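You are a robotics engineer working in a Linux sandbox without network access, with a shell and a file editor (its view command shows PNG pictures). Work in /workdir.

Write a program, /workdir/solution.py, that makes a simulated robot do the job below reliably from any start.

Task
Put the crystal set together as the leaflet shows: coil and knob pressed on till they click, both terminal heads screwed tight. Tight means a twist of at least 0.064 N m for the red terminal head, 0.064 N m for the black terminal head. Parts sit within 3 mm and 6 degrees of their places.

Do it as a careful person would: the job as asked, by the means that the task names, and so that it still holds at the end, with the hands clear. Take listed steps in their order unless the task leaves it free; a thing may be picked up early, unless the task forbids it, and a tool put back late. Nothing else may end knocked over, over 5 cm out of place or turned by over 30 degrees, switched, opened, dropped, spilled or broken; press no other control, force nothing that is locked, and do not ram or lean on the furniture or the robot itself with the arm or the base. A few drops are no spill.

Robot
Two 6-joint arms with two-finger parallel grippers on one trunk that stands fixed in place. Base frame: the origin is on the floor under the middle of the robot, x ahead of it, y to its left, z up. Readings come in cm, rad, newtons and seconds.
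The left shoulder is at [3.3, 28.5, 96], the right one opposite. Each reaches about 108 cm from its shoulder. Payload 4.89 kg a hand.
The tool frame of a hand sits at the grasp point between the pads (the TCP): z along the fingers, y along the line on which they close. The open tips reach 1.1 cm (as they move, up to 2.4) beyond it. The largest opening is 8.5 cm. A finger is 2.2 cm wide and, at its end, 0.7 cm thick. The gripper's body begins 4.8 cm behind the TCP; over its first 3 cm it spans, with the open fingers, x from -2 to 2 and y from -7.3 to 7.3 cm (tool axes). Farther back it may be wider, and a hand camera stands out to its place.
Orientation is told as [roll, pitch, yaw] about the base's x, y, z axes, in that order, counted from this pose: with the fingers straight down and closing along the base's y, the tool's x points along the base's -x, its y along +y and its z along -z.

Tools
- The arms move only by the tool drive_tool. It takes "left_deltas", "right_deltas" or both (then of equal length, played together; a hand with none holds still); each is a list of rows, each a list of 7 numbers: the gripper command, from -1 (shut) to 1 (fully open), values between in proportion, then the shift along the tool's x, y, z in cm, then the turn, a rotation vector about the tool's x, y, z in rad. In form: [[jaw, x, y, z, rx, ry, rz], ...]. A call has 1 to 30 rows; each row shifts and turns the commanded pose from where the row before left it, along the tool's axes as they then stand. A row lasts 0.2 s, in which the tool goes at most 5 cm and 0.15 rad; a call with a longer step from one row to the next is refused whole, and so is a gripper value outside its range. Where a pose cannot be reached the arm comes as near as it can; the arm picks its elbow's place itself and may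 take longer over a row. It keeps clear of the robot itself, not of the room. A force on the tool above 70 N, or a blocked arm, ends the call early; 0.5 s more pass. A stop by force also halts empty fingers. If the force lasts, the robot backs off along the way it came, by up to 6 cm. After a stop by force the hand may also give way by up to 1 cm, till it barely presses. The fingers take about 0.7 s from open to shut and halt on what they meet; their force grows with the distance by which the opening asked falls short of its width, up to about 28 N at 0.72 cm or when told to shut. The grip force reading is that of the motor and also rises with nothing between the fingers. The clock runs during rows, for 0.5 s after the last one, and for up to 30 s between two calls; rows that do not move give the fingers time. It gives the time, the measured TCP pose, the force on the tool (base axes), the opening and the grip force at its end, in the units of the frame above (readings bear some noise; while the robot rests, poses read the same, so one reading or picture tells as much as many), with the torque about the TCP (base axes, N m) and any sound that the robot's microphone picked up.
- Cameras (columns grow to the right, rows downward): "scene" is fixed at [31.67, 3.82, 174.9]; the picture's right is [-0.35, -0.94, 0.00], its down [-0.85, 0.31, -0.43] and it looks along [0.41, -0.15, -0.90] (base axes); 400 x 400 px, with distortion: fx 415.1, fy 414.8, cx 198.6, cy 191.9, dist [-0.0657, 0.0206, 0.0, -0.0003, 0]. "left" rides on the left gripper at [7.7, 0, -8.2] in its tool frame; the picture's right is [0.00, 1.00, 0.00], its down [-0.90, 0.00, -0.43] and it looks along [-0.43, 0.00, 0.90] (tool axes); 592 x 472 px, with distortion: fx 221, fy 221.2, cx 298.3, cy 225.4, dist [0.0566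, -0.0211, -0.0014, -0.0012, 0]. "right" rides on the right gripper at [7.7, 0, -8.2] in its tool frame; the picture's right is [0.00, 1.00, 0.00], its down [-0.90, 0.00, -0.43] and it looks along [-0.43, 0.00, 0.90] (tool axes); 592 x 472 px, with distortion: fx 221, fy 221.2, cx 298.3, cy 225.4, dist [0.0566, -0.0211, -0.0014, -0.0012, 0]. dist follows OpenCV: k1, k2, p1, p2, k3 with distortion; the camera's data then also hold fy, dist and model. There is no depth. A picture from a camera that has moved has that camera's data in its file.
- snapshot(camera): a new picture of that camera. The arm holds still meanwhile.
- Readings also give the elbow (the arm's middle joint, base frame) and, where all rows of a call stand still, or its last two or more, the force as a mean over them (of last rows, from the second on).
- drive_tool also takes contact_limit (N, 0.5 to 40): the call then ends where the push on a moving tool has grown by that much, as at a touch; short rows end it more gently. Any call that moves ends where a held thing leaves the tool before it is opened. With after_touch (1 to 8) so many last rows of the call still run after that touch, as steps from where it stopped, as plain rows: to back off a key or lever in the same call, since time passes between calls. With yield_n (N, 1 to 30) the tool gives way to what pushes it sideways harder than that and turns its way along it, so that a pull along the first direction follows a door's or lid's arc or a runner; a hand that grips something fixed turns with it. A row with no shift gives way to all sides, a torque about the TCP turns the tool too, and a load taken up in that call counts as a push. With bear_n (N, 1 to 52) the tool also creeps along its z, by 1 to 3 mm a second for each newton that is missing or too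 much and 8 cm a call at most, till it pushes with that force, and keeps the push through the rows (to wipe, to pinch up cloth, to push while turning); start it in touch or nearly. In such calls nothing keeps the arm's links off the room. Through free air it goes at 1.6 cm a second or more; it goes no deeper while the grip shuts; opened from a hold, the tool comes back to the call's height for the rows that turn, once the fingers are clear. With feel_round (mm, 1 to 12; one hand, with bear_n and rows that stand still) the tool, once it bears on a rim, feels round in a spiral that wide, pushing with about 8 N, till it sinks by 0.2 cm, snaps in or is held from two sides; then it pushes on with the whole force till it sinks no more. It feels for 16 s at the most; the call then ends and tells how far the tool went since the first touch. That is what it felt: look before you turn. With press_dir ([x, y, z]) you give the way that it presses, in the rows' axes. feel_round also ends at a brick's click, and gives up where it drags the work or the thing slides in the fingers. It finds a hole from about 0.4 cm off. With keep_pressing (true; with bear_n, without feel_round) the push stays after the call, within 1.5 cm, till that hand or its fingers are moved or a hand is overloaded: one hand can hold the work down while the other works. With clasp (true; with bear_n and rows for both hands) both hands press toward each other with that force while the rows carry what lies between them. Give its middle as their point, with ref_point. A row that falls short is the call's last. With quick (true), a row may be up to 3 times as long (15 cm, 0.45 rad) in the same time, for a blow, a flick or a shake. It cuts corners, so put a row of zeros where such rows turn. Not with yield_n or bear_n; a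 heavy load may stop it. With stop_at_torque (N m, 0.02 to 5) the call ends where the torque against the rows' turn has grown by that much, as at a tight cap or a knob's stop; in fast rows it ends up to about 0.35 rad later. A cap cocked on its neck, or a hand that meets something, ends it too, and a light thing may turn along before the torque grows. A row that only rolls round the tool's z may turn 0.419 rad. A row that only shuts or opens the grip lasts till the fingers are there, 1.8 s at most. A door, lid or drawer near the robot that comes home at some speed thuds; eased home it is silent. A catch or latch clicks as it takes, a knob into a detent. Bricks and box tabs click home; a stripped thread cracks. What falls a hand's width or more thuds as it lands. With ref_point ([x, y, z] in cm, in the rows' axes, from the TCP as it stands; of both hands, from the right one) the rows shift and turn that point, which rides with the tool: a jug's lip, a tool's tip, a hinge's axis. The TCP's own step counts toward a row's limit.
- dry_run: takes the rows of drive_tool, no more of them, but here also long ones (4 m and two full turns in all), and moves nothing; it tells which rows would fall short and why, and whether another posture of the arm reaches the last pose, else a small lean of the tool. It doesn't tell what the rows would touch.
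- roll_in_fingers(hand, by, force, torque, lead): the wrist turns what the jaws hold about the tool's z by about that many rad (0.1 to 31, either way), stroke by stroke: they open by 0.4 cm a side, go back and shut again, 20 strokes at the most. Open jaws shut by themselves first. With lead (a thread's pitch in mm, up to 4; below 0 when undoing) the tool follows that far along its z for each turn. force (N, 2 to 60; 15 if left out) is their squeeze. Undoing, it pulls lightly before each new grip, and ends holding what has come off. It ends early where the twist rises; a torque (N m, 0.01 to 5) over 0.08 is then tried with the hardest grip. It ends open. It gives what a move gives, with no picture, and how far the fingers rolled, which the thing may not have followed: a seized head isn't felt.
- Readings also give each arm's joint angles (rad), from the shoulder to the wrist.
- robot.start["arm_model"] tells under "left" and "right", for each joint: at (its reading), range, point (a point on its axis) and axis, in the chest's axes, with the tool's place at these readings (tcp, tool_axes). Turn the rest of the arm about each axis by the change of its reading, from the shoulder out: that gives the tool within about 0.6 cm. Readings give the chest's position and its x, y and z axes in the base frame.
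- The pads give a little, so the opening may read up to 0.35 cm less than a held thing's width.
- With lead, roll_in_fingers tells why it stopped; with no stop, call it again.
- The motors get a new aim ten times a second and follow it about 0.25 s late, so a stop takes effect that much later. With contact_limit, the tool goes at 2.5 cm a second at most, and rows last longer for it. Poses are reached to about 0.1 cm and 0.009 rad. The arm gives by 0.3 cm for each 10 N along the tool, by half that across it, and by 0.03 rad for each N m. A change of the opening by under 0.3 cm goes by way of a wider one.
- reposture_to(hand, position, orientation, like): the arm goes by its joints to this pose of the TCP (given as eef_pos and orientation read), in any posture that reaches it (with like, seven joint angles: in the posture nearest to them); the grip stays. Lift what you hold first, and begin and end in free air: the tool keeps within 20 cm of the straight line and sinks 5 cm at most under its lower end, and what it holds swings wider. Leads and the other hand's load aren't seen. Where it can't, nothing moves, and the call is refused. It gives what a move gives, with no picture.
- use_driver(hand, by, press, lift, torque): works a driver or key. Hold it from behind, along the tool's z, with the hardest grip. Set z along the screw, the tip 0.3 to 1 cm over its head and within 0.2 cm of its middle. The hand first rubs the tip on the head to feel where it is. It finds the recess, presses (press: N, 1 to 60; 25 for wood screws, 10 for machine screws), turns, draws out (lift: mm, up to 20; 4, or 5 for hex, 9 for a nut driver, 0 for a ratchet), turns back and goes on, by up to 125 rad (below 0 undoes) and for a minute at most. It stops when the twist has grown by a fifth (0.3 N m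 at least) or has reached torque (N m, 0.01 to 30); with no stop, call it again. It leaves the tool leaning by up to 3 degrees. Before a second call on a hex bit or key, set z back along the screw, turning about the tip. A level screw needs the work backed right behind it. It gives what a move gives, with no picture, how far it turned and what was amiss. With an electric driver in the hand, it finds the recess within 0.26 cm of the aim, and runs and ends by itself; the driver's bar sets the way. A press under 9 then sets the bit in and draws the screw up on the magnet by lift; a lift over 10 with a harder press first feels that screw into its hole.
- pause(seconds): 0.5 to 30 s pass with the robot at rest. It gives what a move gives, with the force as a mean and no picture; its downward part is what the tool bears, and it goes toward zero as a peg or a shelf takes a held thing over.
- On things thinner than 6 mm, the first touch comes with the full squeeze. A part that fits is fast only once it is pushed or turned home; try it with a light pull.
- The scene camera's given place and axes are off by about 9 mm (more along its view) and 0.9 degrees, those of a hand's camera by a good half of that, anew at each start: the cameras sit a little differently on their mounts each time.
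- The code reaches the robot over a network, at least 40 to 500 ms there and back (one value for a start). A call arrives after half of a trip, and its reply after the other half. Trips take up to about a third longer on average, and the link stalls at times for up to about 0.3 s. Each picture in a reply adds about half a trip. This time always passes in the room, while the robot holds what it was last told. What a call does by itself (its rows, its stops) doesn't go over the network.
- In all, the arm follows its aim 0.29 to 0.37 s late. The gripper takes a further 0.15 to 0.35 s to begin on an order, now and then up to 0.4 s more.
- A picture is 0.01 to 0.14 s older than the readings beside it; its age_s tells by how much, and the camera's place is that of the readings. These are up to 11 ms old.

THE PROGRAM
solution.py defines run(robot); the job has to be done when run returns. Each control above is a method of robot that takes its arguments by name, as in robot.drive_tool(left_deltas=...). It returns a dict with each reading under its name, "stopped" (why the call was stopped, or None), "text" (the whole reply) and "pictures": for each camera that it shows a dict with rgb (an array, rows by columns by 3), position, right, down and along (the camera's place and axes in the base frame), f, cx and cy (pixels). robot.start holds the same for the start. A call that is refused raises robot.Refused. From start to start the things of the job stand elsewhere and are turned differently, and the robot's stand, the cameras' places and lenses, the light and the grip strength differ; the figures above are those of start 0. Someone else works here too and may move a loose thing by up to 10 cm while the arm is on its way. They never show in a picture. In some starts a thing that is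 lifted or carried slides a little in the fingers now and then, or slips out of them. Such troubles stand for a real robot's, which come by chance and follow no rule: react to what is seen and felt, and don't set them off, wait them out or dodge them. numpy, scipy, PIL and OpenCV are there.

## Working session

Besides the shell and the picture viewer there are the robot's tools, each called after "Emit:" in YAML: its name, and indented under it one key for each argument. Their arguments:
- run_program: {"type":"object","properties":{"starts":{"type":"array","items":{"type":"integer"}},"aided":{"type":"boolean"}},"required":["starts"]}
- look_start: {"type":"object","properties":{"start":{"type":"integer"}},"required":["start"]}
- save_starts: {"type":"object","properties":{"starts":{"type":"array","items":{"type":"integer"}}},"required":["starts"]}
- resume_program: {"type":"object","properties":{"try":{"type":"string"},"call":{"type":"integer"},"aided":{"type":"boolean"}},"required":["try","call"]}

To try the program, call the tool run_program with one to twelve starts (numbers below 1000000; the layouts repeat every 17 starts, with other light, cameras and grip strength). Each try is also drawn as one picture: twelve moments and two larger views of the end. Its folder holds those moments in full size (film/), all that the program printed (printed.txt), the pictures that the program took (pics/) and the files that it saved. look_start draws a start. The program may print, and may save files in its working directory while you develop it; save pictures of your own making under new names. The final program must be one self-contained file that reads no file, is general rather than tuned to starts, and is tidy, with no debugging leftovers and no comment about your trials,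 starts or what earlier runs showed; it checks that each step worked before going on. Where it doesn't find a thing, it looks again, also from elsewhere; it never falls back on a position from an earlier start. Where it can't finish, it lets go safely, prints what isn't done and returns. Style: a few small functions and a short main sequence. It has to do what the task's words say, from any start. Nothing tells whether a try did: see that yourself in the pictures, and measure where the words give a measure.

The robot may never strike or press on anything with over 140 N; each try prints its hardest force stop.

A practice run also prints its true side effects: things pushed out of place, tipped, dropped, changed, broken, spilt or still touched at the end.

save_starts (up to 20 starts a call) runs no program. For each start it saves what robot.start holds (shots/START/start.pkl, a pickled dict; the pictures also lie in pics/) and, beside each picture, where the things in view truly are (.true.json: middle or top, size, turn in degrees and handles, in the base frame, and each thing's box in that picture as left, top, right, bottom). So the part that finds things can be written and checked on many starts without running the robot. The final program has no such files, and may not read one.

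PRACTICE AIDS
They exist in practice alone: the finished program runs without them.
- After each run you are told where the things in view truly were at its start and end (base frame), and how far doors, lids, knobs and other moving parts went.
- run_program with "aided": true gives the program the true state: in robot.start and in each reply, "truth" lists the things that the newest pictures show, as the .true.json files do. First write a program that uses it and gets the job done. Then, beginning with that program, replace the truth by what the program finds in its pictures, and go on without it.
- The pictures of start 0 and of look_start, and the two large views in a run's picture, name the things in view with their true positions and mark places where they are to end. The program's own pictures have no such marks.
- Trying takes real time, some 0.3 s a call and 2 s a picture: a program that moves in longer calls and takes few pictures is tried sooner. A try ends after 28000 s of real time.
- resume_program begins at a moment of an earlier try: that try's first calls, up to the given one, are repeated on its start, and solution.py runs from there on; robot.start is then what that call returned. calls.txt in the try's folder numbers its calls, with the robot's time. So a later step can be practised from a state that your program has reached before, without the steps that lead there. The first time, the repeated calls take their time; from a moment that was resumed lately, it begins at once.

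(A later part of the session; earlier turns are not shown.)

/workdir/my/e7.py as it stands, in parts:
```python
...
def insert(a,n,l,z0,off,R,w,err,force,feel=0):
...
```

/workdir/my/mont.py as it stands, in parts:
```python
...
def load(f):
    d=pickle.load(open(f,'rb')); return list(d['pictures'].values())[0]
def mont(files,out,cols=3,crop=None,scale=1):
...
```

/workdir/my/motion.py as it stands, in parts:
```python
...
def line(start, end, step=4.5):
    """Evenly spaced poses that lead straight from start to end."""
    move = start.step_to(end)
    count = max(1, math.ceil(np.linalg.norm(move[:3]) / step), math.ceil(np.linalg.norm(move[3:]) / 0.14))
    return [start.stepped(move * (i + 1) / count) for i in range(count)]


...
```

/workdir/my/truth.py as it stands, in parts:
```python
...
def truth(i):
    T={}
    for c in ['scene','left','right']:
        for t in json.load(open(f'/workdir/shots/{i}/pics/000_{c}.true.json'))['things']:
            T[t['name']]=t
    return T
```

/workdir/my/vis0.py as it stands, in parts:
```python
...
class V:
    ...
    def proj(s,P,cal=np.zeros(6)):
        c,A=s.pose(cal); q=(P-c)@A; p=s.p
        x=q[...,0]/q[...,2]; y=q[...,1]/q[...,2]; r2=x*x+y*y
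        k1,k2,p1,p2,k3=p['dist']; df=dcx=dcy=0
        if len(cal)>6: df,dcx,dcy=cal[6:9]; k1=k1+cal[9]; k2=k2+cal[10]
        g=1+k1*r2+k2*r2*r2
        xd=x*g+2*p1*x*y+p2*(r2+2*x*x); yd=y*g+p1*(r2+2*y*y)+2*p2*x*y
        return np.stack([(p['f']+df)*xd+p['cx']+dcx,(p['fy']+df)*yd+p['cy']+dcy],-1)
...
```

```bash
cd /workdir && cat my/dev.py my/e7.py my/truth.py my/mont.py my/vis0.py my/ba1.py
```

```text
import pickle
def show(a,tag):
    r=a.reply; h=a.side
    t=[l[:110] for l in r['text'].split('\n') if not l.startswith(('left_','left j','right_','right j','chest','time_s')) ]
    print(tag,r['time_s'],*[f'{v:.2f}' for v in r[h+'_eef_pos']],'F',*r[h+'_force'],'T',*r[h+'_wrist_torque'],'gap',r[h+'_finger_gap'],r[h+'_grasp_force'],*t, r.get('heard',''))
def snap(robot,c,name):
    r=robot.snapshot(camera=c); pickle.dump(dict(r),open(name+'.pkl','wb')); return r
def tru(robot,n,quiet=False):
    for cam in ['scene','right','left']:
        T={t['name']:t for t in robot.snapshot(camera=cam)['truth']}
        if n in T: break
    t=T.get(n)
    if not quiet: print('  truth',t and (n,t['centre'],t['yaw'],t['tilt'],t['foot_top_z']))
    return t

def pick(a,n,zt,w,R,back=0,gap=0):
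    c=np.array(tru(a.robot,n,1)['centre'])
    def at(c,z): return Pose(np.array([c[0],c[1],z])-R[:,2]*back,R)
    a.go(at(c,90),gap=w+1.6)
    t=tru(a.robot,n,1); c=np.array(t['centre'])
    a.go(at(c,zt+3)); a.go(at(c,zt),step=1,still=1); a.set_gap(gap); show(a,'grip')
    off=a.tool.R.T@(np.array([c[0],c[1],t['foot_top_z'][0]])-a.tool.p); off[1]=0
    a.go(within_reach(a.side,a.aim.shifted(UP*4)),step=1.5); a.go(within_reach(a.side,a.aim.shifted(UP*9)))
    return off
def lean_screw(robot,L,Rr):
    a=L; Rr.go(Pose([35,-55,110],tool_axes(0)))
    t=tru(robot,'crystal set'); base=Pose([t['centre'][0],t['centre'][1],0],turn('z',math.radians(t['yaw'])))
    lean=math.radians(33); post=base.apply([-6.8,-4.4,0])
    R=tool_axes(-.6,lean)
    off=pick(a,'red terminal head',75.1+.8,1.9,R,back=2.25)
    hold=lambda yaw,z: Pose(post+UP*z-tool_axes(yaw,lean)@off,tool_axes(yaw,lean))
    ok=[y for y in np.arange(-2,2,.05) if reaches('left',hold(y,81))]; print(ok[0],ok[-1])
    y0=(ok[0]+ok[-1])/2
    a.go(hold(y0,86)); a.go(hold(y0,82),still=1); show(a,'above'); print(a.read('joint angles'),arm_state('left',a.tool))
    d=list(a.aim.R.T@-UP)
    a.drive([a.aim]*2,bear_n=6,press_dir=d); show(a,'bear'); print('foot',a.tool.apply(off),post)
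    if a.tool.apply(off)[2]>81.15:
        a.drive([a.aim]*2,bear_n=8,press_dir=d,feel_round=3); show(a,'feel'); print('foot',a.tool.apply(off))
    a.set_gap(2.9); tru(robot,'red terminal head')
    z=80.9
    for i in range(9):
        n=math.ceil((ok[-1]-ok[0])/.14)
        a.drive([hold(y,z) for y in np.linspace(y0,ok[-1],n+1)[1:]]+[hold(ok[-1],z)]); y0=ok[0]
        a.set_gap(1.6); show(a,'shut')
        st=a.drive([hold(y,z) for y in np.linspace(ok[-1],ok[0],n+1)[1:]],touching=True,stop_at_torque=.08); show(a,'turn')
        z-=(ok[-1]-ok[0])/6.28*.08
        a.set_gap(2.9)
        if st: y0=math.atan2(-a.aim.R[0,1],a.aim.R[1,1])
        if i%3==2: tru(robot,'red terminal head'); tru(robot,'crystal set')
    a.go(within_reach('left',a.aim.shifted(UP*5)))
BASE=Pose([79.10,.45,0],turn('z',math.radians(-45.55)))
def insert(a,n,l,z0,off,R,w,err,force,feel=0):
    at=lambda z: Pose(BASE.apply([*l,z])-R@off+err,R)
    a.go(at(z0+6)); a.go(at(z0+.4),still=1); snap(a.robot,a.side,n[:5]+'_above')
    d=list(R.T@-UP)
    a.drive([a.aim]*2,bear_n=5,press_dir=d); show(a,'bear'); print('  foot',a.tool.apply(off))
    if feel:
        a.drive([a.aim]*2,bear_n=8,press_dir=d,feel_round=feel); show(a,'feel'); print('  foot',a.tool.apply(off))
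    for f in force:
        a.drive([a.aim]*3,bear_n=f,press_dir=d); show(a,f'bear{f}'); print('  foot',a.tool.apply(off))
    a.drive([a.aim]*2); show(a,'rest')
    a.set_gap(w+1.2); show(a,'open'); a.go(a.aim.shifted(UP*8),step=2); print(a.aim.p,a.tool.p)
    tru(a.robot,n); tru(a.robot,'crystal set')
def var_a(robot,L,a):
    L.go(Pose([35,55,110],tool_axes(0)))
    R=tool_axes(.8)
    off=pick(a,'crystal cup',78.65,1.4,R); insert(a,'crystal cup',(-5.2,1.8),80.6,off,R,1.4,np.array([.2,.1,0]),[],3)
    R=tool_axes(math.radians(44),.3)
    off=pick(a,'green ring coil',81.2,6,R,back=.8); snap(robot,'right','coil_rim'); insert(a,'green ring coil',(3.78,3.8),81.4,off,R,6,np.zeros(3),[10,15,20,28])
def var_b(robot,L,a):
    for k,(g,yaw) in enumerate([(2,0),(2,1.57),(5,1.57),(8.5,1.57)]):
        a.go(Pose([55,-18,105],tool_axes(yaw)),gap=g)
        if k==0: L.go(Pose([55,8,106],tool_axes(-1.57,1.1)))
        snap(robot,'left',f'grip{k}')
    L.go(Pose([35,55,110],tool_axes(0)))
    R=tool_axes(math.radians(-46),.3)
    off=pick(a,'green ring coil',82.4,1.6,R,back=1.2); insert(a,'green ring coil',(3.78,3.8),81.4,off,R,1.6,np.array([.15,.15,0]),[10,15,20,28],3)
def run(robot):
    L,R=Arm(robot,'left'),Arm(robot,'right')
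    T={t['name']:t for t in robot.start['truth']}
    if T['crystal set']['centre'][0]>85: lean_screw(robot,L,R)
    else: (var_b if abs(robot.start['right_eef_pos'][0]-64.45)<.05 else var_a)(robot,L,R)
    print(' '*1500)
import json,pickle
def truth(i):
    T={}
    for c in ['scene','left','right']:
        for t in json.load(open(f'/workdir/shots/{i}/pics/000_{c}.true.json'))['things']:
            T[t['name']]=t
    return T
import pickle,sys,numpy as np
from PIL import Image, ImageDraw
def load(f):
    d=pickle.load(open(f,'rb')); return list(d['pictures'].values())[0]
def mont(files,out,cols=3,crop=None,scale=1):
    ims=[]
    for f in files:
        im=Image.fromarray(load(f)['rgb']) if f.endswith('pkl') else Image.open(f).convert('RGB')
        if crop: im=im.crop(crop)
        if scale!=1: im=im.resize((int(im.width*scale),int(im.height*scale)),Image.BICUBIC)
        ImageDraw.Draw(im).text((3,3),f.split('/')[-1],fill=(255,255,0))
        ims.append(im)
    w,h=ims[0].size
    W=Image.new('RGB',(w*cols,h*((len(ims)+cols-1)//cols)))
    for i,im in enumerate(ims): W.paste(im,(w*(i%cols),h*(i//cols)))
    W.save(out)
import numpy as np, cv2, pickle
from scipy.spatial.transform import Rotation as Rot
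def Rz(a): return Rot.from_euler('z',a).as_matrix()
class V:
    def __init__(s,f):
        d=pickle.load(open(f,'rb')); s.d=d; s.cam,p=list(d['pictures'].items())[0]; s.p=p
        s.rgb=p['rgb']; s.pos=np.array(p['position']); A=np.array([p['right'],p['down'],p['along']]).T
        u,_,vt=np.linalg.svd(A); s.A=u@vt
    def pose(s,cal):
        return s.pos+s.A@cal[:3], s.A@Rot.from_rotvec(cal[3:6]).as_matrix()
    def proj(s,P,cal=np.zeros(6)):
        c,A=s.pose(cal); q=(P-c)@A; p=s.p
        x=q[...,0]/q[...,2]; y=q[...,1]/q[...,2]; r2=x*x+y*y
        k1,k2,p1,p2,k3=p['dist']; df=dcx=dcy=0
        if len(cal)>6: df,dcx,dcy=cal[6:9]; k1=k1+cal[9]; k2=k2+cal[10]
        g=1+k1*r2+k2*r2*r2
        xd=x*g+2*p1*x*y+p2*(r2+2*x*x); yd=y*g+p1*(r2+2*y*y)+2*p2*x*y
        return np.stack([(p['f']+df)*xd+p['cx']+dcx,(p['fy']+df)*yd+p['cy']+dcy],-1)
    def ortho(s,c,yaw,z,half,res,cal=np.zeros(6)):
        xs=np.arange(-half[0],half[0],res); ys=np.arange(half[1],-half[1],-res)
        X,Y=np.meshgrid(xs,ys); P=np.stack([X,Y,0*X],-1)@Rz(yaw).T+[c[0],c[1],z]
        uv=s.proj(P,cal).astype(np.float32)
        return cv2.remap(s.rgb,uv[...,0],uv[...,1],cv2.INTER_CUBIC)
import sys; sys.path.insert(0,'my')
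from vis0 import *
from scipy.optimize import least_squares
Vs=[V(f'runs/005_start8/base{k:02d}.pkl') for k in range(15)]
for v in Vs:
    v.im=cv2.GaussianBlur(v.rgb.astype(np.float32),(0,0),0.5)
    m=np.ones((472,592),np.uint8); cv2.fillPoly(m,[np.array([[0,340],[130,320],[180,262],[215,262],[215,310],[170,380],[420,380],[378,310],[378,262],[410,262],[460,320],[592,340],[592,472],[0,472]])],0); m[:3]=0;m[:,:3]=0;m[:,-3:]=0; v.mask=m
G=dict(yaw=-46.,x=79.1,y=.4,ow=9.5,oh=6.8,oz=79.0,pw=9.1,ph=6.4,pz=79.3,sx=-5.5,sy=1.9,sr=2.0,sz=79.5,br=1.25,bz=80.2,hr=.75,hz=80.2,
  rx=-7.1,ry=-4.6,rr=1.2,rz=79.5,ex=7.1,ey=-4.6,kx=.8,ky=-2.9,kr=.62,kz=79.6,cx=3.75,cy=4.0,cw=1.9,ch=1.1,cz=80.6,hx=1.0,qr=.4,qz=80.6)
keys=list(G)
def circ(x,y,z,r,n):
    a=np.arange(n)*2*np.pi/n; return np.c_[x+r*np.cos(a),y+r*np.sin(a),z+0*a],np.c_[-np.sin(a),np.cos(a),0*a]
def rect(x,y,z,w,h,d=.5):
    P=[];T=[]
    for s in(-1,1):
        for t in np.linspace(-.88,.88,NW(w)): P.append([x+t*w,y+s*h,z]);T.append([1,0,0])
        for t in np.linspace(-.88,.88,NW(w)): P.append([x+s*w,y+t*h,z]);T.append([0,1,0])
    return np.array(P),np.array(T,float)
NW=lambda w: 24 if w>5 else 6
def model(g):
    E=[rect(0,0,g['oz'],g['ow'],g['oh']),rect(0,0,g['pz'],g['pw'],g['ph']),circ(g['sx'],g['sy'],g['sz'],g['sr'],40),circ(g['sx'],g['sy'],g['bz'],g['br'],24),circ(g['sx'],g['sy'],g['hz'],g['hr'],16),
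       circ(g['rx'],g['ry'],g['rz'],g['rr'],24),circ(g['ex'],g['ey'],g['rz'],g['rr'],24),circ(g['kx'],g['ky'],g['kz'],g['kr'],18),rect(g['cx'],g['cy'],g['cz'],g['cw'],g['ch']),circ(g['cx']-g['hx'],g['cy'],g['qz'],g['qr'],10),circ(g['cx']+g['hx'],g['cy'],g['qz'],g['qr'],10)]
    R=Rz(np.radians(g['yaw']))
    return np.vstack([e[0] for e in E])@R.T+[g['x'],g['y'],0],np.vstack([e[1] for e in E])@R.T,np.concatenate([[i]*len(e[0]) for i,e in enumerate(E)])
def search(v,P,T,cal,W):
    uv=v.proj(P,cal); t=v.proj(P+.01*T,cal)-uv; t/=np.linalg.norm(t,axis=1)[:,None]; n=np.c_[t[:,1],-t[:,0]]
    s=np.arange(-W-1,W+1.01,.25); q=(uv[:,None]+s[None,:,None]*n[:,None]).astype(np.float32)
    prof=cv2.remap(v.im,q[...,0],q[...,1],cv2.INTER_CUBIC)
    g=np.linalg.norm(prof[:,4:]-prof[:,:-4],axis=2); s=s[2:-2]
    pk=np.zeros_like(g); pk[:,1:-1]=g[:,1:-1]*(g[:,1:-1]>=g[:,2:])*(g[:,1:-1]>=g[:,:-2])
    i=np.argmax(pk*np.exp(-.5*(s/W*1.5)**2),1).clip(1,len(s)-2); r=np.arange(len(i))
    a,b,c=g[r,i-1],g[r,i],g[r,i+1]; d=s[i]+.25*.5*(a-c)/np.minimum(a-2*b+c,-1e-6)
    ok=(pk[r,i]>8)&(uv[:,0]>0)&(uv[:,0]<591)&(uv[:,1]>0)&(uv[:,1]<471)&((P-v.pos)@v.A[:,2]>2)
    ok[ok]=v.mask[uv[ok,1].astype(int),uv[ok,0].astype(int)]>0
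    return uv+d[:,None]*n,n,ok
NC=int(sys.argv[1]) if len(sys.argv)>1 else 6
x=np.r_[np.load('my/cal8.npy'),np.zeros(NC-6),[G[k] for k in keys]]; x0=x.copy()
for W in [5,4,3,3,2,2,1.5,1.5]:
    P,T,ids=model(dict(zip(keys,x[NC:])))
    O=[search(v,P,T,x[:NC],W) for v in Vs]
    def f(x):
        P,T,_=model(dict(zip(keys,x[NC:])))
        return np.concatenate([((v.proj(P[ok],x[:NC])-m[ok])*n[ok]).sum(1) for v,(m,n,ok) in zip(Vs,O)]+[(x-x0)*.1])
    r=least_squares(f,x,loss='cauchy',f_scale=W/5,max_nfev=15,x_scale='jac'); x=r.x
    print(W,np.median(np.abs(r.fun)),np.round(x[:NC],4))
g=dict(zip(keys,np.round(x[NC:],3))); print({k:float(v) for k,v in g.items()})
np.save('my/cal8b.npy',x[:NC])
P,T,ids=model(g); ims=[]
for v,(m,n,ok) in zip(Vs,O):
    e=((v.proj(P[ok],x[:NC])-m[ok])*n[ok]).sum(1); A=n[ok]; w=np.abs(e)<1
    print(np.round(np.linalg.lstsq(A[w],e[w],rcond=None)[0],2),round(np.median(abs(e)),2),end=' | ')
for k in [5,4,13,3]:
    v=Vs[k]; im=cv2.resize(v.rgb,None,fx=3,fy=3,interpolation=cv2.INTER_CUBIC)
    for u in v.proj(P,x[:NC]):
        if abs(u).max()<2000: cv2.circle(im,tuple(int(round(a)) for a in (u+.5)*3-.5),1,(255,0,255),-1)
    ims.append(im[:880,450:1300])
cv2.imwrite('my/v.png',np.vstack([np.hstack(ims[:2]),np.hstack(ims[2:])])[...,::-1])
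```

```bash
cd /workdir && python3 -c "
import sys; sys.path.insert(0,'my')
from mont import *
mont([f'runs/010_start8/grip{k}.pkl' for k in range(4)],'my/v.png',2,None,1.4)
import pickle
d=pickle.load(open('runs/010_start8/grip1.pkl','rb'))
print(d['text']); print(d.keys()); p=d['pictures']['left']; print({k:v for k,v in p.items() if k!='rgb'})
"; ls runs/010_start8 runs/009_start25 runs/005_start8 runs/006_start8; cat shots/8/pics/000_scene.true.json | head -c 3000
```

```text
taken
dict_keys(['stopped', 'text', 'taken', 'truth', 'pictures'])
{'position': array([ 55.15,  18.71, 102.66]), 'right': array([1.0e+00, 2.3e-03, 1.0e-04]), 'down': array([-1.000e-04, -2.590e-02,  9.997e-01]), 'along': array([ 0.0022, -0.9997, -0.0259]), 'f': 221.0, 'cx': 298.3, 'cy': 225.4, 'fy': 221.2, 'dist': array([ 0.0566, -0.0211, -0.0014, -0.0012,  0.    ]), 'model': 'radial', 'age_s': 0.018}
runs/005_start8:
base00.pkl
base01.pkl
base02.pkl
base03.pkl
base04.pkl
base05.pkl
base06.pkl
base07.pkl
base08.pkl
base09.pkl
base10.pkl
base11.pkl
base12.pkl
base13.pkl
base14.pkl
black_terminal_head-40.pkl
black_terminal_head0.pkl
calls.txt
cream_skirted_knob-40.pkl
cream_skirted_knob0.pkl
crystal_cup-40.pkl
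crystal_cup0.pkl
film
film.png
glass_tube-40.pkl
glass_tube0.pkl
green_ring_coil-40.pkl
green_ring_coil0.pkl
pics
printed.txt
red_terminal_head-40.pkl
red_terminal_head0.pkl
solution.py
whisker_cap-40.pkl
whisker_cap0.pkl

runs/006_start8:
calls.txt
cream_skirted_knob_grip.pkl
cream_skirted_knob_lift.pkl
cream_skirted_knob_side.pkl
cream_skirted_knob_under.pkl
crystal_cup_grip.pkl
crystal_cup_lift.pkl
crystal_cup_side.pkl
crystal_cup_under.pkl
film
film.png
glass_tube_grip.pkl
glass_tube_lift.pkl
glass_tube_side.pkl
glass_tube_under.pkl
green_ring_coil_grip.pkl
green_ring_coil_lift.pkl
green_ring_coil_side.pkl
green_ring_coil_under.pkl
pics
printed.txt
red_terminal_head_grip.pkl
red_terminal_head_lift.pkl
red_terminal_head_side.pkl
red_terminal_head_under.pkl
solution.py
whisker_cap_grip.pkl
whisker_cap_lift.pkl
whisker_cap_side.pkl
whisker_cap_under.pkl

runs/009_start25:
calls.txt
cream_above.pkl
cream_in.pkl
cryst_above.pkl
cryst_in.pkl
film
film.png
final.pkl
glass_above.pkl
glass_in.pkl
green_above.pkl
green_in.pkl
pics
printed.txt
solution.py
whisk_above.pkl
whisk_in.pkl

runs/010_start8:
calls.txt
film
film.png
green_above.pkl
grip0.pkl
grip1.pkl
grip2.pkl
grip3.pkl
pics
printed.txt
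solution.py
{"time_s": 0.0, "things": [{"name": "crystal set", "centre": [79.1, 0.4, 78.3], "size": [19.0, 13.6, 6.4], "yaw": -46.0, "tilt": 0, "foot_top_z": [75.1, 81.5], "box": [157, 208, 263, 300]}, {"name": "crystal cup", "centre": [69.5, -2.8, 76.3], "size": [1.4, 1.4, 2.4], "yaw": -178.0, "tilt": 0, "foot_top_z": [75.1, 77.4], "box": [156, 254, 164, 265]}, {"name": "glass tube", "centre": [56.0, 6.0, 77.1], "size": [3.1, 3.0, 4.0], "yaw": 21.0, "tilt": 0, "foot_top_z": [75.1, 79.1], "box": [104, 210, 119, 232]}, {"name": "whisker cap", "centre": [68.3, 14.4, 78.0], "size": [3.2, 3.2, 4.2], "yaw": -46.0, "tilt": 0, "foot_top_z": [75.9, 80.1], "box": [166, 193, 180, 207]}, {"name": "green ring coil", "centre": [93.4, -10.1, 79.8], "size": [6.0, 1.6, 8.8], "yaw": -46.0, "tilt": 0, "foot_top_z": [75.4, 84.2], "box": [263, 269, 292, 308]}, {"name": "cream skirted knob", "centre": [85.8, -18.4, 76.1], "size": [5.2, 5.2, 2.0], "yaw": -91.0, "tilt": 0, "foot_top_z": [75.1, 77.1], "box": [214, 326, 242, 352]}, {"name": "red terminal head", "centre": [63.5, 15.4, 75.9], "size": [1.9, 1.9, 1.6], "yaw": -113.0, "tilt": 0, "foot_top_z": [75.1, 76.7], "box": [150, 198, 158, 208]}, {"name": "black terminal head", "centre": [59.0, -11.0, 74.8], "size": [1.9, 1.9, 1.6], "yaw": 80.0, "tilt": 0, "foot_top_z": [74.0, 75.6], "box": [95, 281, 106, 293]}, {"name": "blue t-shirt", "centre": [48.4, 32.6, 78.8], "corners": [[33.4, 26.6, 75.1], [47.2, 19.4, 74.6], [58.2, 33.4, 80.5], [47.0, 44.0, 74.7]], "top_z": 88.8, "box": [67, 111, 153, 189]}, {"name": "yellow duster", "centre": [70.0, 47.9, 75.8], "corners": [[59.2, 43.4, 76.3], [75.6, 39.1, 74.7], [80.0, 51.6, 75.7], [64.6, 53.1, 76.6]], "top_z": 79.9, "box": [167, 122, 238, 159]}, {"name": "wash basket", "centre": [47.4, 30.4, 76.5],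 "size": [35.0, 27.0, 5.0], "yaw": -135.0, "tilt": 0, "foot_top_z": [74.0, 79.0], "box": [56, 117, 188, 214]}, {"name": "crystal set leaflet", "centre": [99.4, 26.1, 87.3], "size": [42.0, 19.3, 26.5], "yaw": -43.0, "tilt": 0, "foot_top_z": [74.0, 100.5], "box": [222, 66, 410, 264]}]}
```

View /workdir/my/v.png

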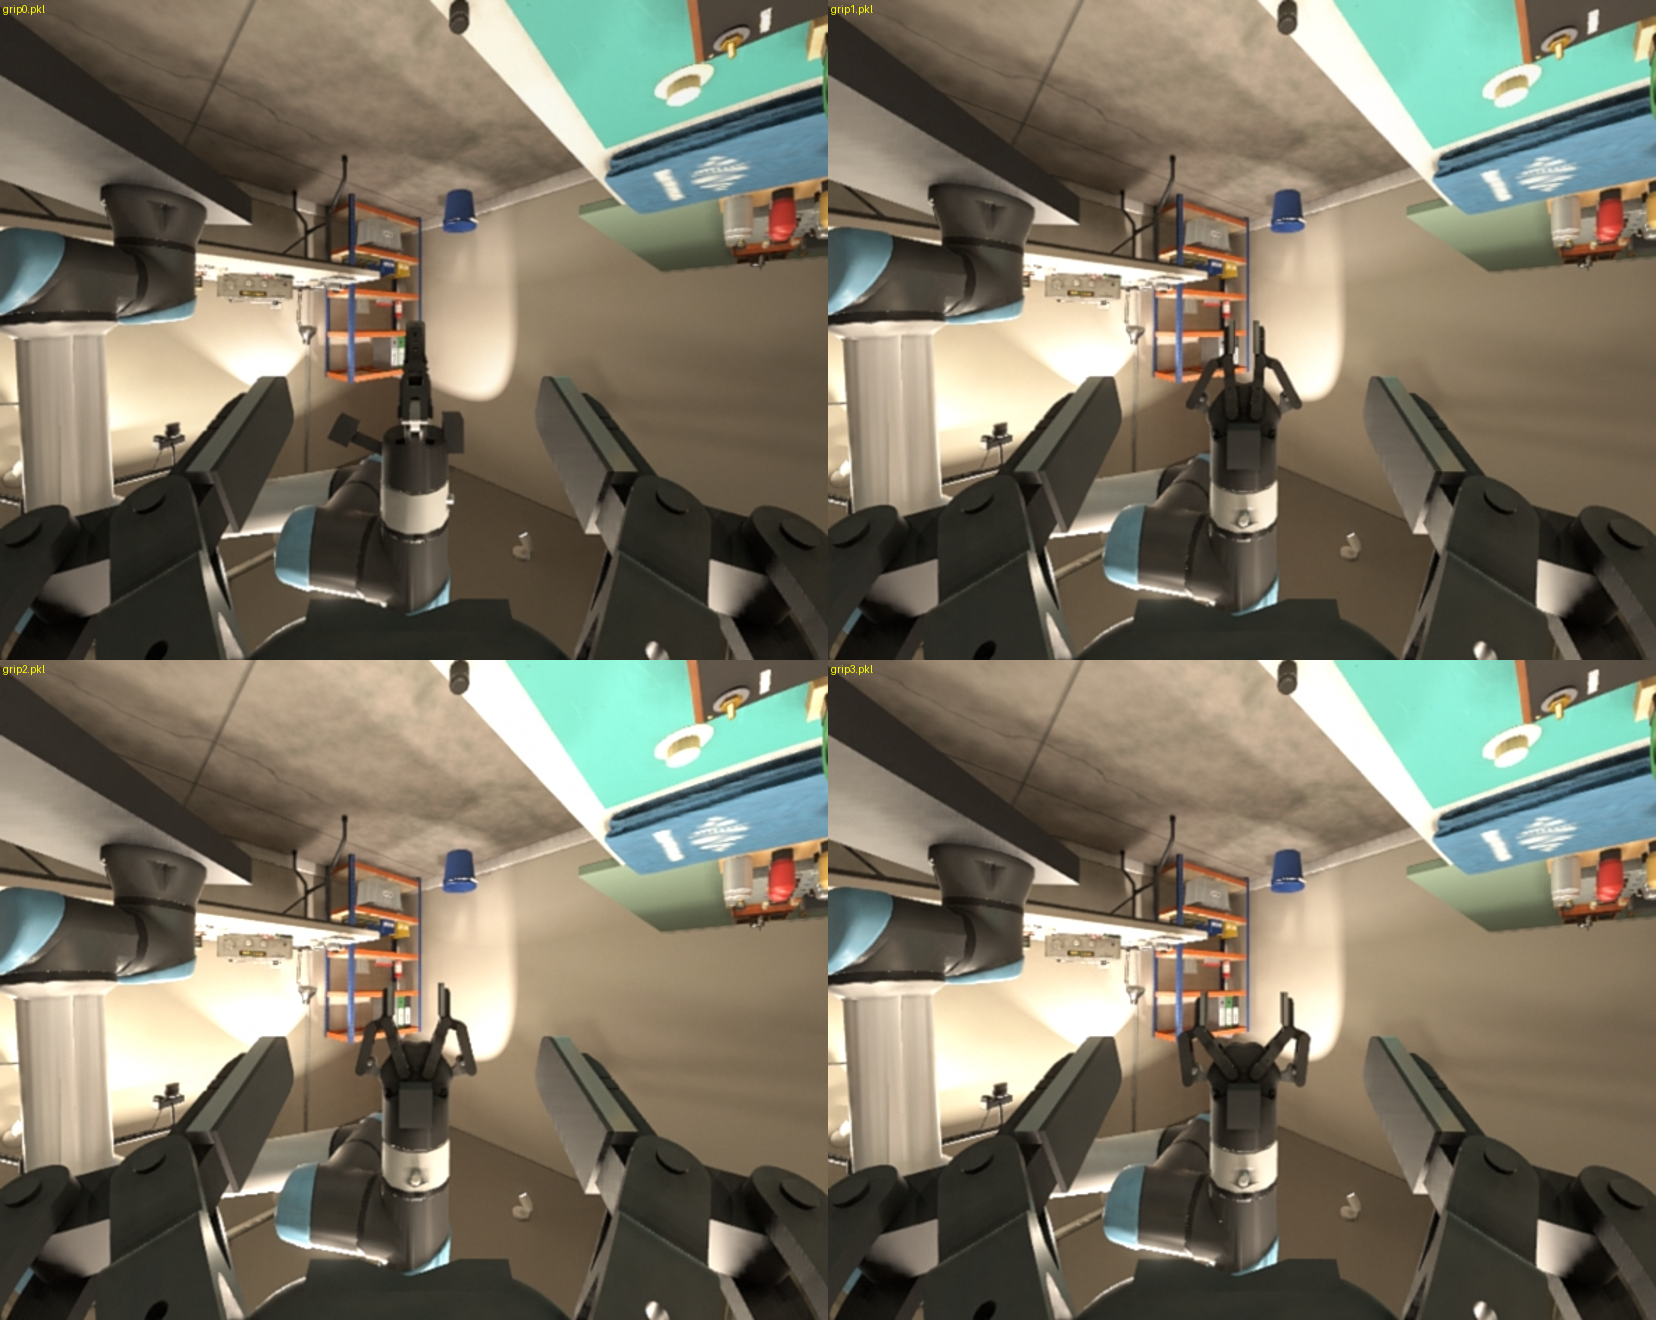

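```bash
cd /workdir && cat > /tmp/g.py <<'E'
import sys; sys.path.insert(0,'my')
from vis0 import *
ims=[]
for k in range(4):
    v=V(f'runs/010_start8/grip{k}.pkl')
    res=.05
    X,Z=np.meshgrid(np.arange(-12,12,res),np.arange(30,-4,-res))
    P=np.stack([55+X,-18+0*X,105+Z],-1)
    uv=v.proj(P).astype(np.float32)
    im=cv2.remap(v.rgb,uv[...,0],uv[...,1],cv2.INTER_CUBIC)
    im=(255*(im/255.)**.6).astype(np.uint8)
    for x in range(-12,12,2): cv2.line(im,(int((x+12)/res),0),(int((x+12)/res),999),(0,255,0) if x else (255,0,0),1)
    for z in range(-4,30,2):
        cv2.line(im,(0,int((30-z)/res)),(999,int((30-z)/res)),(0,255,0) if z else (255,0,0),1); cv2.putText(im,str(z),(2,int((30-z)/res)),0,.5,(255,255,0))
    ims.append(im)
cv2.imwrite('my/v.png',np.hstack(ims)[...,::-1])
E
python3 /tmp/g.py
```

```text
(no output)
```

View /workdir/my/v.png

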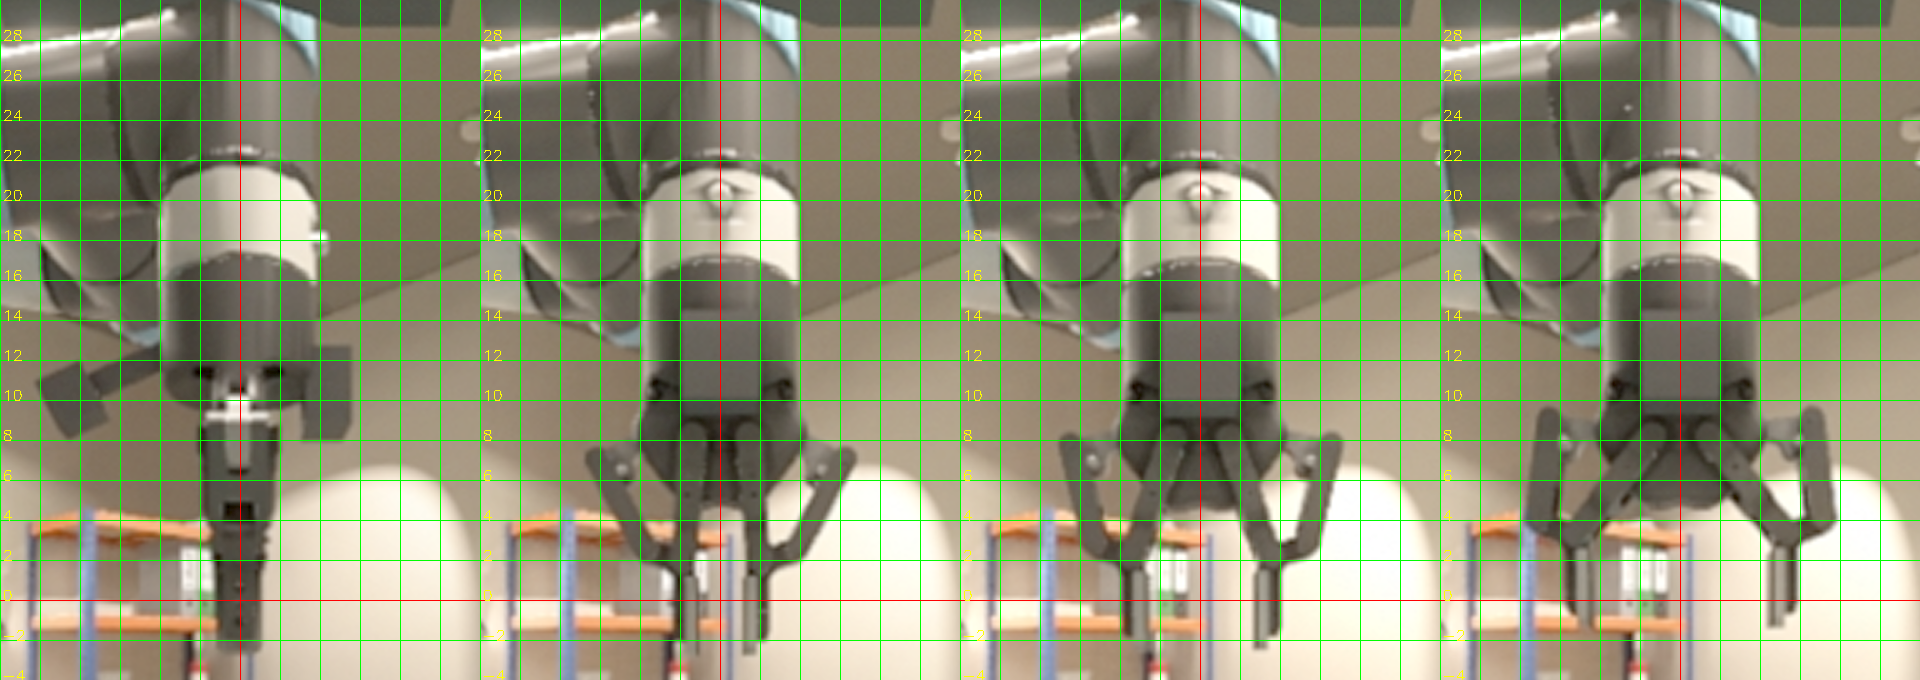

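```bash
cd /workdir
python3 - <<'E'
import sys,pickle; sys.path.insert(0,'my')
from truth import truth
import numpy as np
for i in range(17):
    T=truth(i); c=T.get('green ring coil'); k=T.get('whisker cap'); b=T['crystal set']; l=T.get('crystal set leaflet')
    if not c or not k: print(i,'missing'); continue
    yaw=np.radians(c['yaw']); R=np.array([[np.cos(yaw),-np.sin(yaw)],[np.sin(yaw),np.cos(yaw)]])
    o=(np.array(c['centre'][:2])+k['centre'][:2])/2-R@[0,4.75]
    loc=lambda n: np.round(R.T@(np.array(T[n]['centre'][:2])-o)).astype(int).tolist() if n in T else None
    print(i,np.round(o),c['yaw'],'base',loc('crystal set'),b['yaw']-c['yaw'],*[loc(n) for n in ['red terminal head','black terminal head','cream skirted knob','crystal cup','glass tube','whisker cap','green ring coil','crystal set leaflet']], [n for n in T if n not in ['red terminal head','black terminal head','cream skirted knob','crystal cup','glass tube','whisker cap','green ring coil','crystal set leaflet','crystal set']].__len__())
d=pickle.load(open('shots/8/start.pkl','rb')); print(d.keys())
E
python3 -c "
import sys; sys.path.insert(0,'/workdir/my')
from mont import *
mont([f'/workdir/shots/{i}/pics/000_scene.png' for i in [0,1,2,3,4,5,6,7,9,10,11,12]],'/workdir/my/v.png',4)"
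```

```text
0 [77. -2.] -44.0 base [-3, 7] 77.0 [-20, -16] [-24, 3] [15, -1] [-23, -1] [-1, -18] [-18, 4] [18, 5] None 3
1 [81.  8.] -45.0 base [0, 10] 174.0 [-2, -3] [3, -3] [12, -16] [-16, -18] [-23, -10] [-18, 4] [18, 5] [-9, 31] 3
2 [73.  1.] -45.0 base [1, -8] -94.0 [-22, 6] [19, 10] [19, -8] [-22, -4] [-9, 13] [-17, 4] [17, 5] None 4
3 [74.  8.] -45.0 base [2, 3] -57.0 [16, -13] [-26, -10] [8, -15] [0, -17] [-17, -11] [-18, 4] [18, 5] [0, 33] 5
4 [74. -6.] -45.0 base [2, 10] 162.0 [8, -19] [-28, 2] [14, -12] [-24, -5] [-9, -14] [-18, 4] [18, 5] [-2, 36] 4
5 [85.  5.] -45.0 base [0, 8] 160.0 [8, -12] [14, -18] [-4, -7] [3, -15] [-14, -7] [-18, 4] [18, 5] None 3
6 [78.  5.] -45.0 base [-4, 9] 190.0 [-3, -10] [-7, -19] [17, -16] [4, -17] [2, -3] [-18, 4] [18, 5] None 4
7 [85.  5.] -45.0 base [0, 6] 70.0 [21, -11] [-14, 14] [-11, -16] [2, -7] [-25, -12] [-18, 4] [18, 5] None 3
8 [77. -1.] -46.0 base [0, 2] 0.0 [-22, 1] [-6, -20] [18, -6] [-4, -7] [-20, -10] [-18, 4] [18, 5] [-4, 35] 3
9 [76. -3.] -47.0 base [1, 5] 111.0 [-19, -16] [15, 12] [13, -15] [-6, -17] [3, -13] [-18, 4] [18, 5] [-6, 35] 4
10 [ 48. -45.] -90.0 base [-3, 8] 189.0 [-22, 10] [18, -15] [-3, -18] [-3, -7] [5, -14] [-18, 4] [18, 5] None 3
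11 [78. -8.] -45.0 base [-4, 7] -98.0 [-13, -9] [-4, -7] [18, 11] [-5, -21] [6, -13] [-18, 4] [18, 5] None 4
12 [74.  1.] -45.0 base [0, 2] 0.0 [3, -20] [-10, 15] [7, -10] [-14, -18] [-17, 10] [-18, 4] [18, 5] None 3
13 [74.  8.] -45.0 base [-2, 9] 129.0 [14, 2] [-5, -18] [16, -12] [1, -13] [-10, -8] [-18, 4] [18, 5] None 4
14 [83.  4.] -47.0 base [1, 8] 138.0 [-22, 7] [-19, -12] [21, -7] [17, -14] [-25, -13] [-17, 4] [17, 5] None 3
15 [78. 12.] -45.0 base [5, 7] -86.0 [15, 0] [-11, -7] [10, -18] [8, -9] [-25, 9] [-18, 4] [18, 5] None 3
16 [78. -8.] -44.0 base [1, -6] -90.0 [22, -12] [8, 15] [15, -2] [-21, -14] [-12, 14] [-17, 4] [17, 5] None 2
dict_keys(['stopped', 'text', 'time_s', 'left_eef_pos', 'left_orientation', 'left_force', 'left_wrist_torque', 'left_finger_gap', 'left_grasp_force', 'left_joint angles', 'left_elbow', 'right_eef_pos', 'right_orientation', 'right_force', 'right_wrist_torque', 'right_finger_gap', 'right_grasp_force', 'right_joint angles', 'right_elbow', 'chest position', 'chest axes', 'pictures', 'arm_model'])
```

View /workdir/my/v.png

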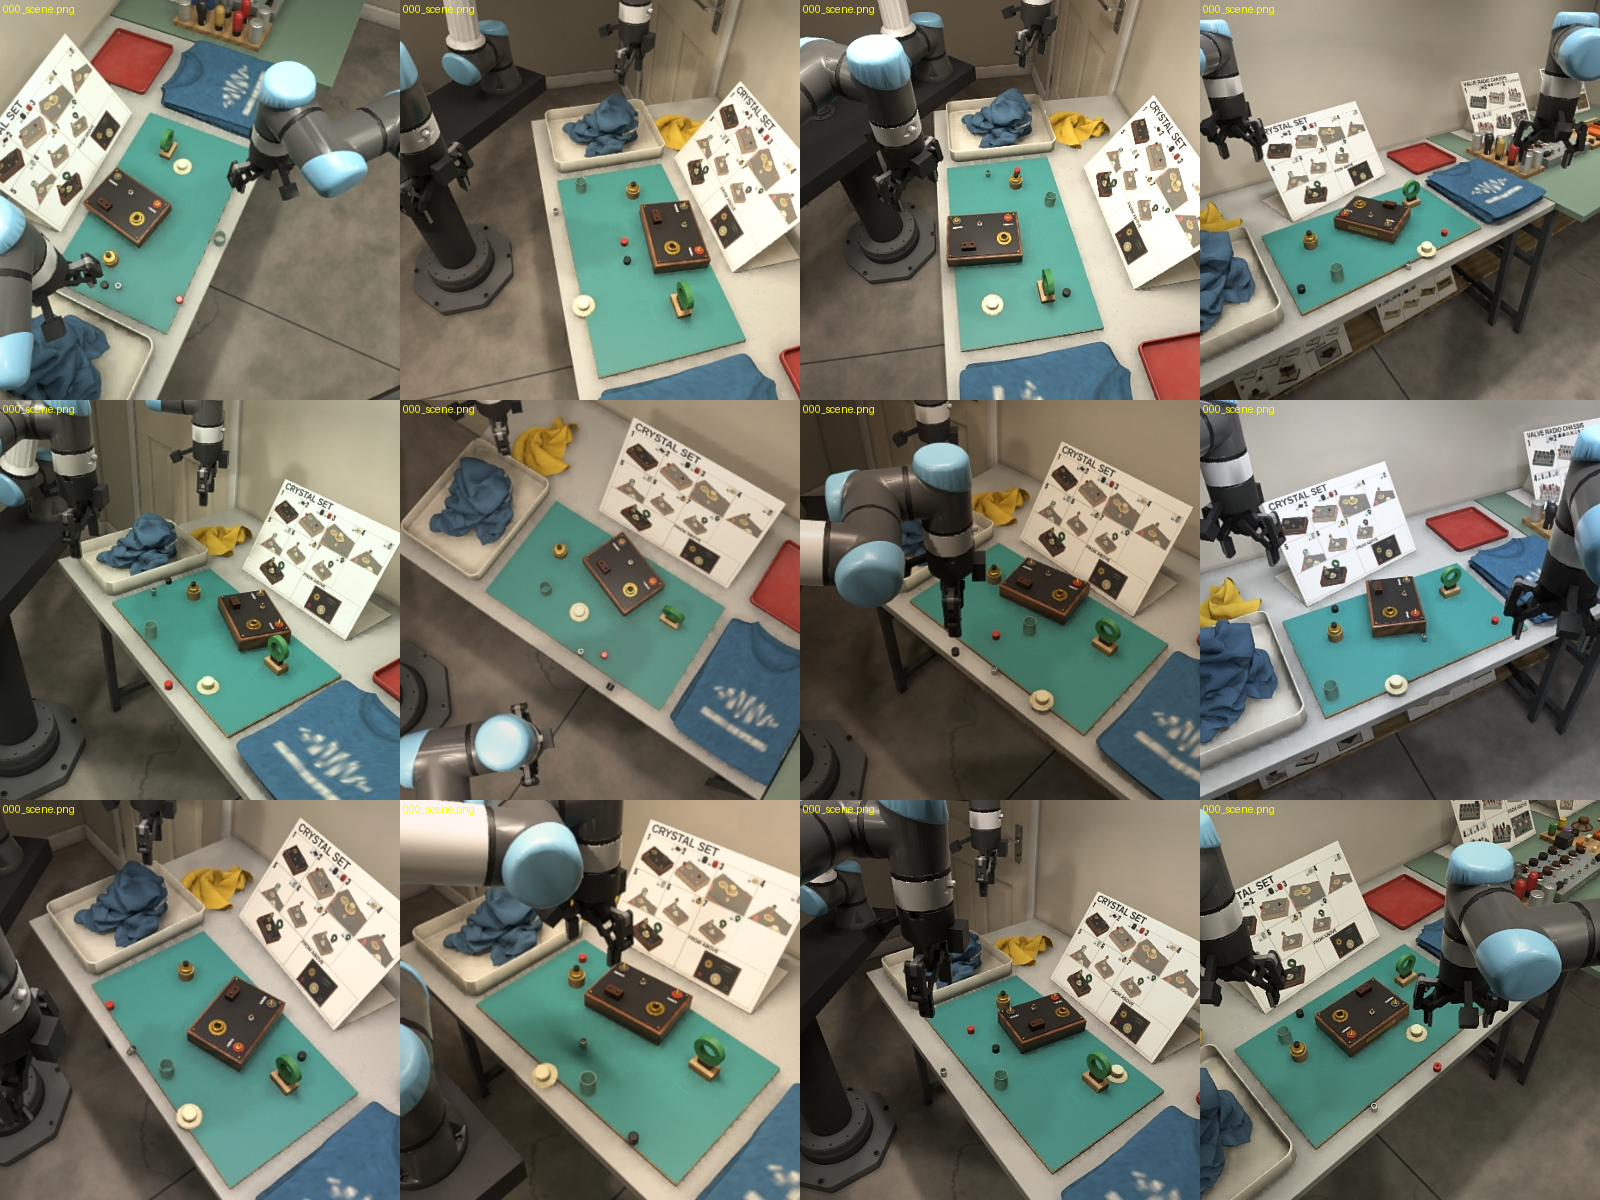

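```bash
cd /workdir && python3 - <<'E'
import pickle,numpy as np
d=pickle.load(open('shots/8/start.pkl','rb'))
for j in d['arm_model']['right']['joints'] if 'joints' in d['arm_model']['right'] else d['arm_model']['right'].items(): print(j)
print({k:v for k,v in d['pictures']['scene'].items() if k!='rgb'})
for i in range(17):
    d=pickle.load(open(f'shots/{i}/start.pkl','rb')); print(i,d['left_eef_pos'],d['left_orientation'],d['right_eef_pos'],d['right_orientation'],d['chest position'])
E
ls runs/005_start8/pics | head -5; cat runs/010_start25/printed.txt | head -40; du -sh runs; df -h /workdir | tail -1
```

```text
('at', [-0.04625, 0.21764, 0.0, 1.51146, 1.7298, 1.57027, -0.04608])
('range', [[-2.96706, 2.96706], [-1.65806, 1.95477], [0.0, 0.0], [0.03491, 2.86234], [-1.15192, 4.76475], [-2.96706, 2.96706], [-3.05433, 3.05433]])
('point', [[6.0, -42.0, 0.0], [6.64, -28.21, 0.0], [6.64, -28.21, 0.0], [15.2, -41.72, 41.5], [53.87, -43.51, 35.32], [54.46, -30.83, 35.32], [64.45, -31.28, 25.32]])
('axis', [[0.0, 0.0, 1.0], [0.0462, 0.9989, 0.0], [0.0, 0.0, 0.0], [0.0462, 0.9989, 0.0], [-0.0462, -0.9989, 0.0], [-0.9989, 0.0462, -0.0007], [0.0007, 0.0005, -1.0]])
('slides', [False, False, False, False, False, False, False])
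('tcp', [64.46, -31.28, 11.12])
('tool_axes', [[-1.0, 0.0002, -0.0007], [0.0002, 1.0, 0.0005], [0.0007, 0.0005, -1.0]])
{'position': array([ 88.27, -63.57, 142.42]), 'right': array([0.9827, 0.1854, 0.    ]), 'down': array([ 0.1155, -0.612 , -0.7824]), 'along': array([-0.145 ,  0.7688, -0.6228]), 'f': 442.2, 'cx': 198.6, 'cy': 191.9, 'fy': 442.0, 'dist': array([-0.0657,  0.0206,  0.    , -0.0003,  0.    ]), 'model': 'radial', 'age_s': 0.099}
0 [52.77, 18.85, 109.12] [0.0, 0.0, 0.0] [62.73, -21.95, 103.12] [0.0, 0.0, 0.0] [0.01, 0.0, 95.99]
1 [60.34, 39.65, 102.19] [0.0, 0.0, 0.0] [53.02, -18.18, 102.76] [0.0, 0.0, 0.0] [-0.0, 0.01, 96.01]
2 [55.7, 33.9, 106.65] [0.0, 0.0, 0.0] [62.13, -17.13, 103.62] [0.0, 0.0, 0.0] [0.0, 0.01, 95.98]
3 [64.8, 38.14, 101.23] [0.0, 0.0, 0.0] [71.42, -32.86, 102.66] [0.0, 0.0, 0.0] [0.01, -0.01, 96.0]
4 [66.67, 17.11, 103.25] [0.0, 0.0, 0.0] [50.53, -24.26, 109.89] [0.0, 0.0, 0.0] [0.02, 0.02, 96.0]
5 [67.19, 37.03, 109.29] [0.0, 0.0, 0.0] [62.82, -29.23, 105.94] [0.0, 0.0, 0.0] [0.01, -0.01, 96.02]
6 [55.21, 28.28, 102.18] [0.0, 0.0, 0.0] [61.65, -19.73, 104.49] [0.0, 0.0, 0.0] [0.01, -0.01, 96.0]
7 [62.47, 27.65, 107.33] [0.0, 0.0, 0.0] [58.44, -25.18, 105.56] [0.0, 0.0, 0.0] [0.0, -0.02, 96.0]
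8 [63.35, 32.84, 107.0] [0.0, 0.0, 0.0] [64.45, -31.28, 107.12] [0.0, 0.0, 0.0] [-0.01, -0.01, 96.0]
9 [57.37, 25.89, 101.31] [0.0, 0.0, -0.001] [57.6, -34.37, 110.22] [0.0, -0.002, 0.0] [-0.0, -0.01, 96.01]
10 [46.96, -6.76, 111.06] [0.0, 0.0, 0.0] [41.09, -44.65, 102.38] [0.0, 0.0, 0.0] [-0.01, -0.01, 96.0]
11 [62.27, 19.18, 105.85] [0.0, 0.0, 0.0] [65.06, -30.77, 107.79] [0.0, -0.002, 0.0] [-0.01, 0.01, 96.01]
12 [53.19, 17.69, 107.38] [0.0, 0.0, 0.0] [53.54, -16.5, 102.94] [0.0, 0.0, 0.0] [-0.01, 0.01, 95.99]
13 [56.28, 25.43, 104.19] [0.0, 0.0, 0.0] [66.6, -21.71, 101.78] [0.0, 0.0, 0.0] [-0.0, 0.0, 96.0]
14 [61.43, 37.58, 107.79] [0.0, 0.0, 0.0] [59.39, -19.6, 111.27] [0.0, 0.0, 0.0] [-0.02, 0.0, 96.01]
15 [65.36, 45.11, 104.4] [0.0, 0.0, 0.0] [53.53, -16.6, 104.7] [0.0, 0.0, 0.0] [0.01, -0.01, 96.01]
16 [55.43, 8.36, 111.69] [0.0, 0.0, 0.0] [55.89, -40.21, 109.67] [0.0, 0.0, 0.0] [0.01, 0.0, 96.01]
000_left.json
000_left.png
000_right.json
000_right.png
000_scene.json
grip 11.8 69.43 -2.75 78.57 F -1.4 -0.5 0.6 T 0.01 -0.04 0.01 gap 1.4 36.2 
bear 20.1 77.18 5.52 84.09 F -0.1 0.1 -0.4 T 0.0 -0.01 0.02 gap 1.4 35.8 
  foot [77.19179068  5.52215059 80.61983238]
feel 26.7 76.77 5.40 83.18 F -0.4 0.0 1.9 T -0.01 0.02 0.0 gap 1.4 36.0 the right tool went since the first touch: [-0.42, -0.12, -0.9] stopped in row 2 (right hand): it sank and bears again, or is held from two sides; the commanded pose is now t 
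  foot [76.77197637  5.40202682 79.70981284]
rest 28.1 76.77 5.40 83.18 F -1.1 0.2 0.6 T -0.02 0.04 0.0 gap 1.4 35.5 
open 30.0 76.77 5.40 83.18 F -1.0 0.4 -0.2 T -0.01 0.01 0.0 gap 2.64 0.0 
[76.92  5.24 91.16] [76.92  5.24 91.16]
  truth ('crystal cup', [76.8, 5.4, 80.9], -178.0, 0, [79.7, 82.0])
  truth ('crystal set', [79.1, 0.4, 78.3], -46.0, 0, [75.1, 81.5])
grip 42.6 93.04 -10.23 81.95 F 1.5 -1.8 2.0 T -0.08 -0.06 -0.01 gap 5.97 35.5 
bear 51.5 84.00 0.15 88.07 F -0.1 0.0 -1.2 T 0.01 0.01 0.03 gap 5.97 35.9 
  foot [84.24263355  0.4005664  81.5197218 ]
bear10 53.2 84.07 0.13 87.10 F 2.6 -0.4 3.5 T -0.02 -0.17 -0.01 gap 5.97 35.8 
  foot [84.36746613  0.38966607 80.55233732]
bear15 54.8 84.04 0.13 86.81 F 0.4 -1.4 11.2 T -0.08 -0.01 -0.02 gap 5.97 35.9 
  foot [84.37331032  0.37119152 80.26335735]
bear20 56.4 84.07 0.11 86.43 F 1.7 -1.5 15.1 T -0.01 0.01 -0.01 gap 5.97 36.0 heard: snap snap
  foot [84.40394938  0.3694575  79.8840884 ]
bear28 58.0 84.16 0.08 86.32 F -1.1 -1.6 23.9 T 0.08 -0.04 -0.01 gap 5.97 36.2 
  foot [84.54047582  0.36656176 79.77775882]
rest 59.5 84.16 0.08 86.32 F -0.3 -1.3 24.1 T 0.06 -0.04 -0.01 gap 5.97 36.2 
open 62.0 84.16 0.08 86.32 F -0.2 1.2 0.1 T 0.01 -0.01 0.01 gap 7.27 0.1 
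[84.05  0.13 92.75] [84.05  0.13 92.75]
  truth ('green ring coil', [84.4, 0.3, 84.3], -46.0, 0, [79.9, 88.7])
  truth ('crystal set', [79.1, 0.4, 78.3], -46.0, 0, [75.1, 81.5])
                                                                                                                                                                                                                                                                                                                                                                                                                                                                                                                                                                                                                                                                                                                                                                                                                                                                                                                                                                                                                                                                                                                                                                                                                                                                                                                                                                                                                                                                                                                                                            
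169M	runs
/dev/vda        252G  1.6G   80G   2% /
```

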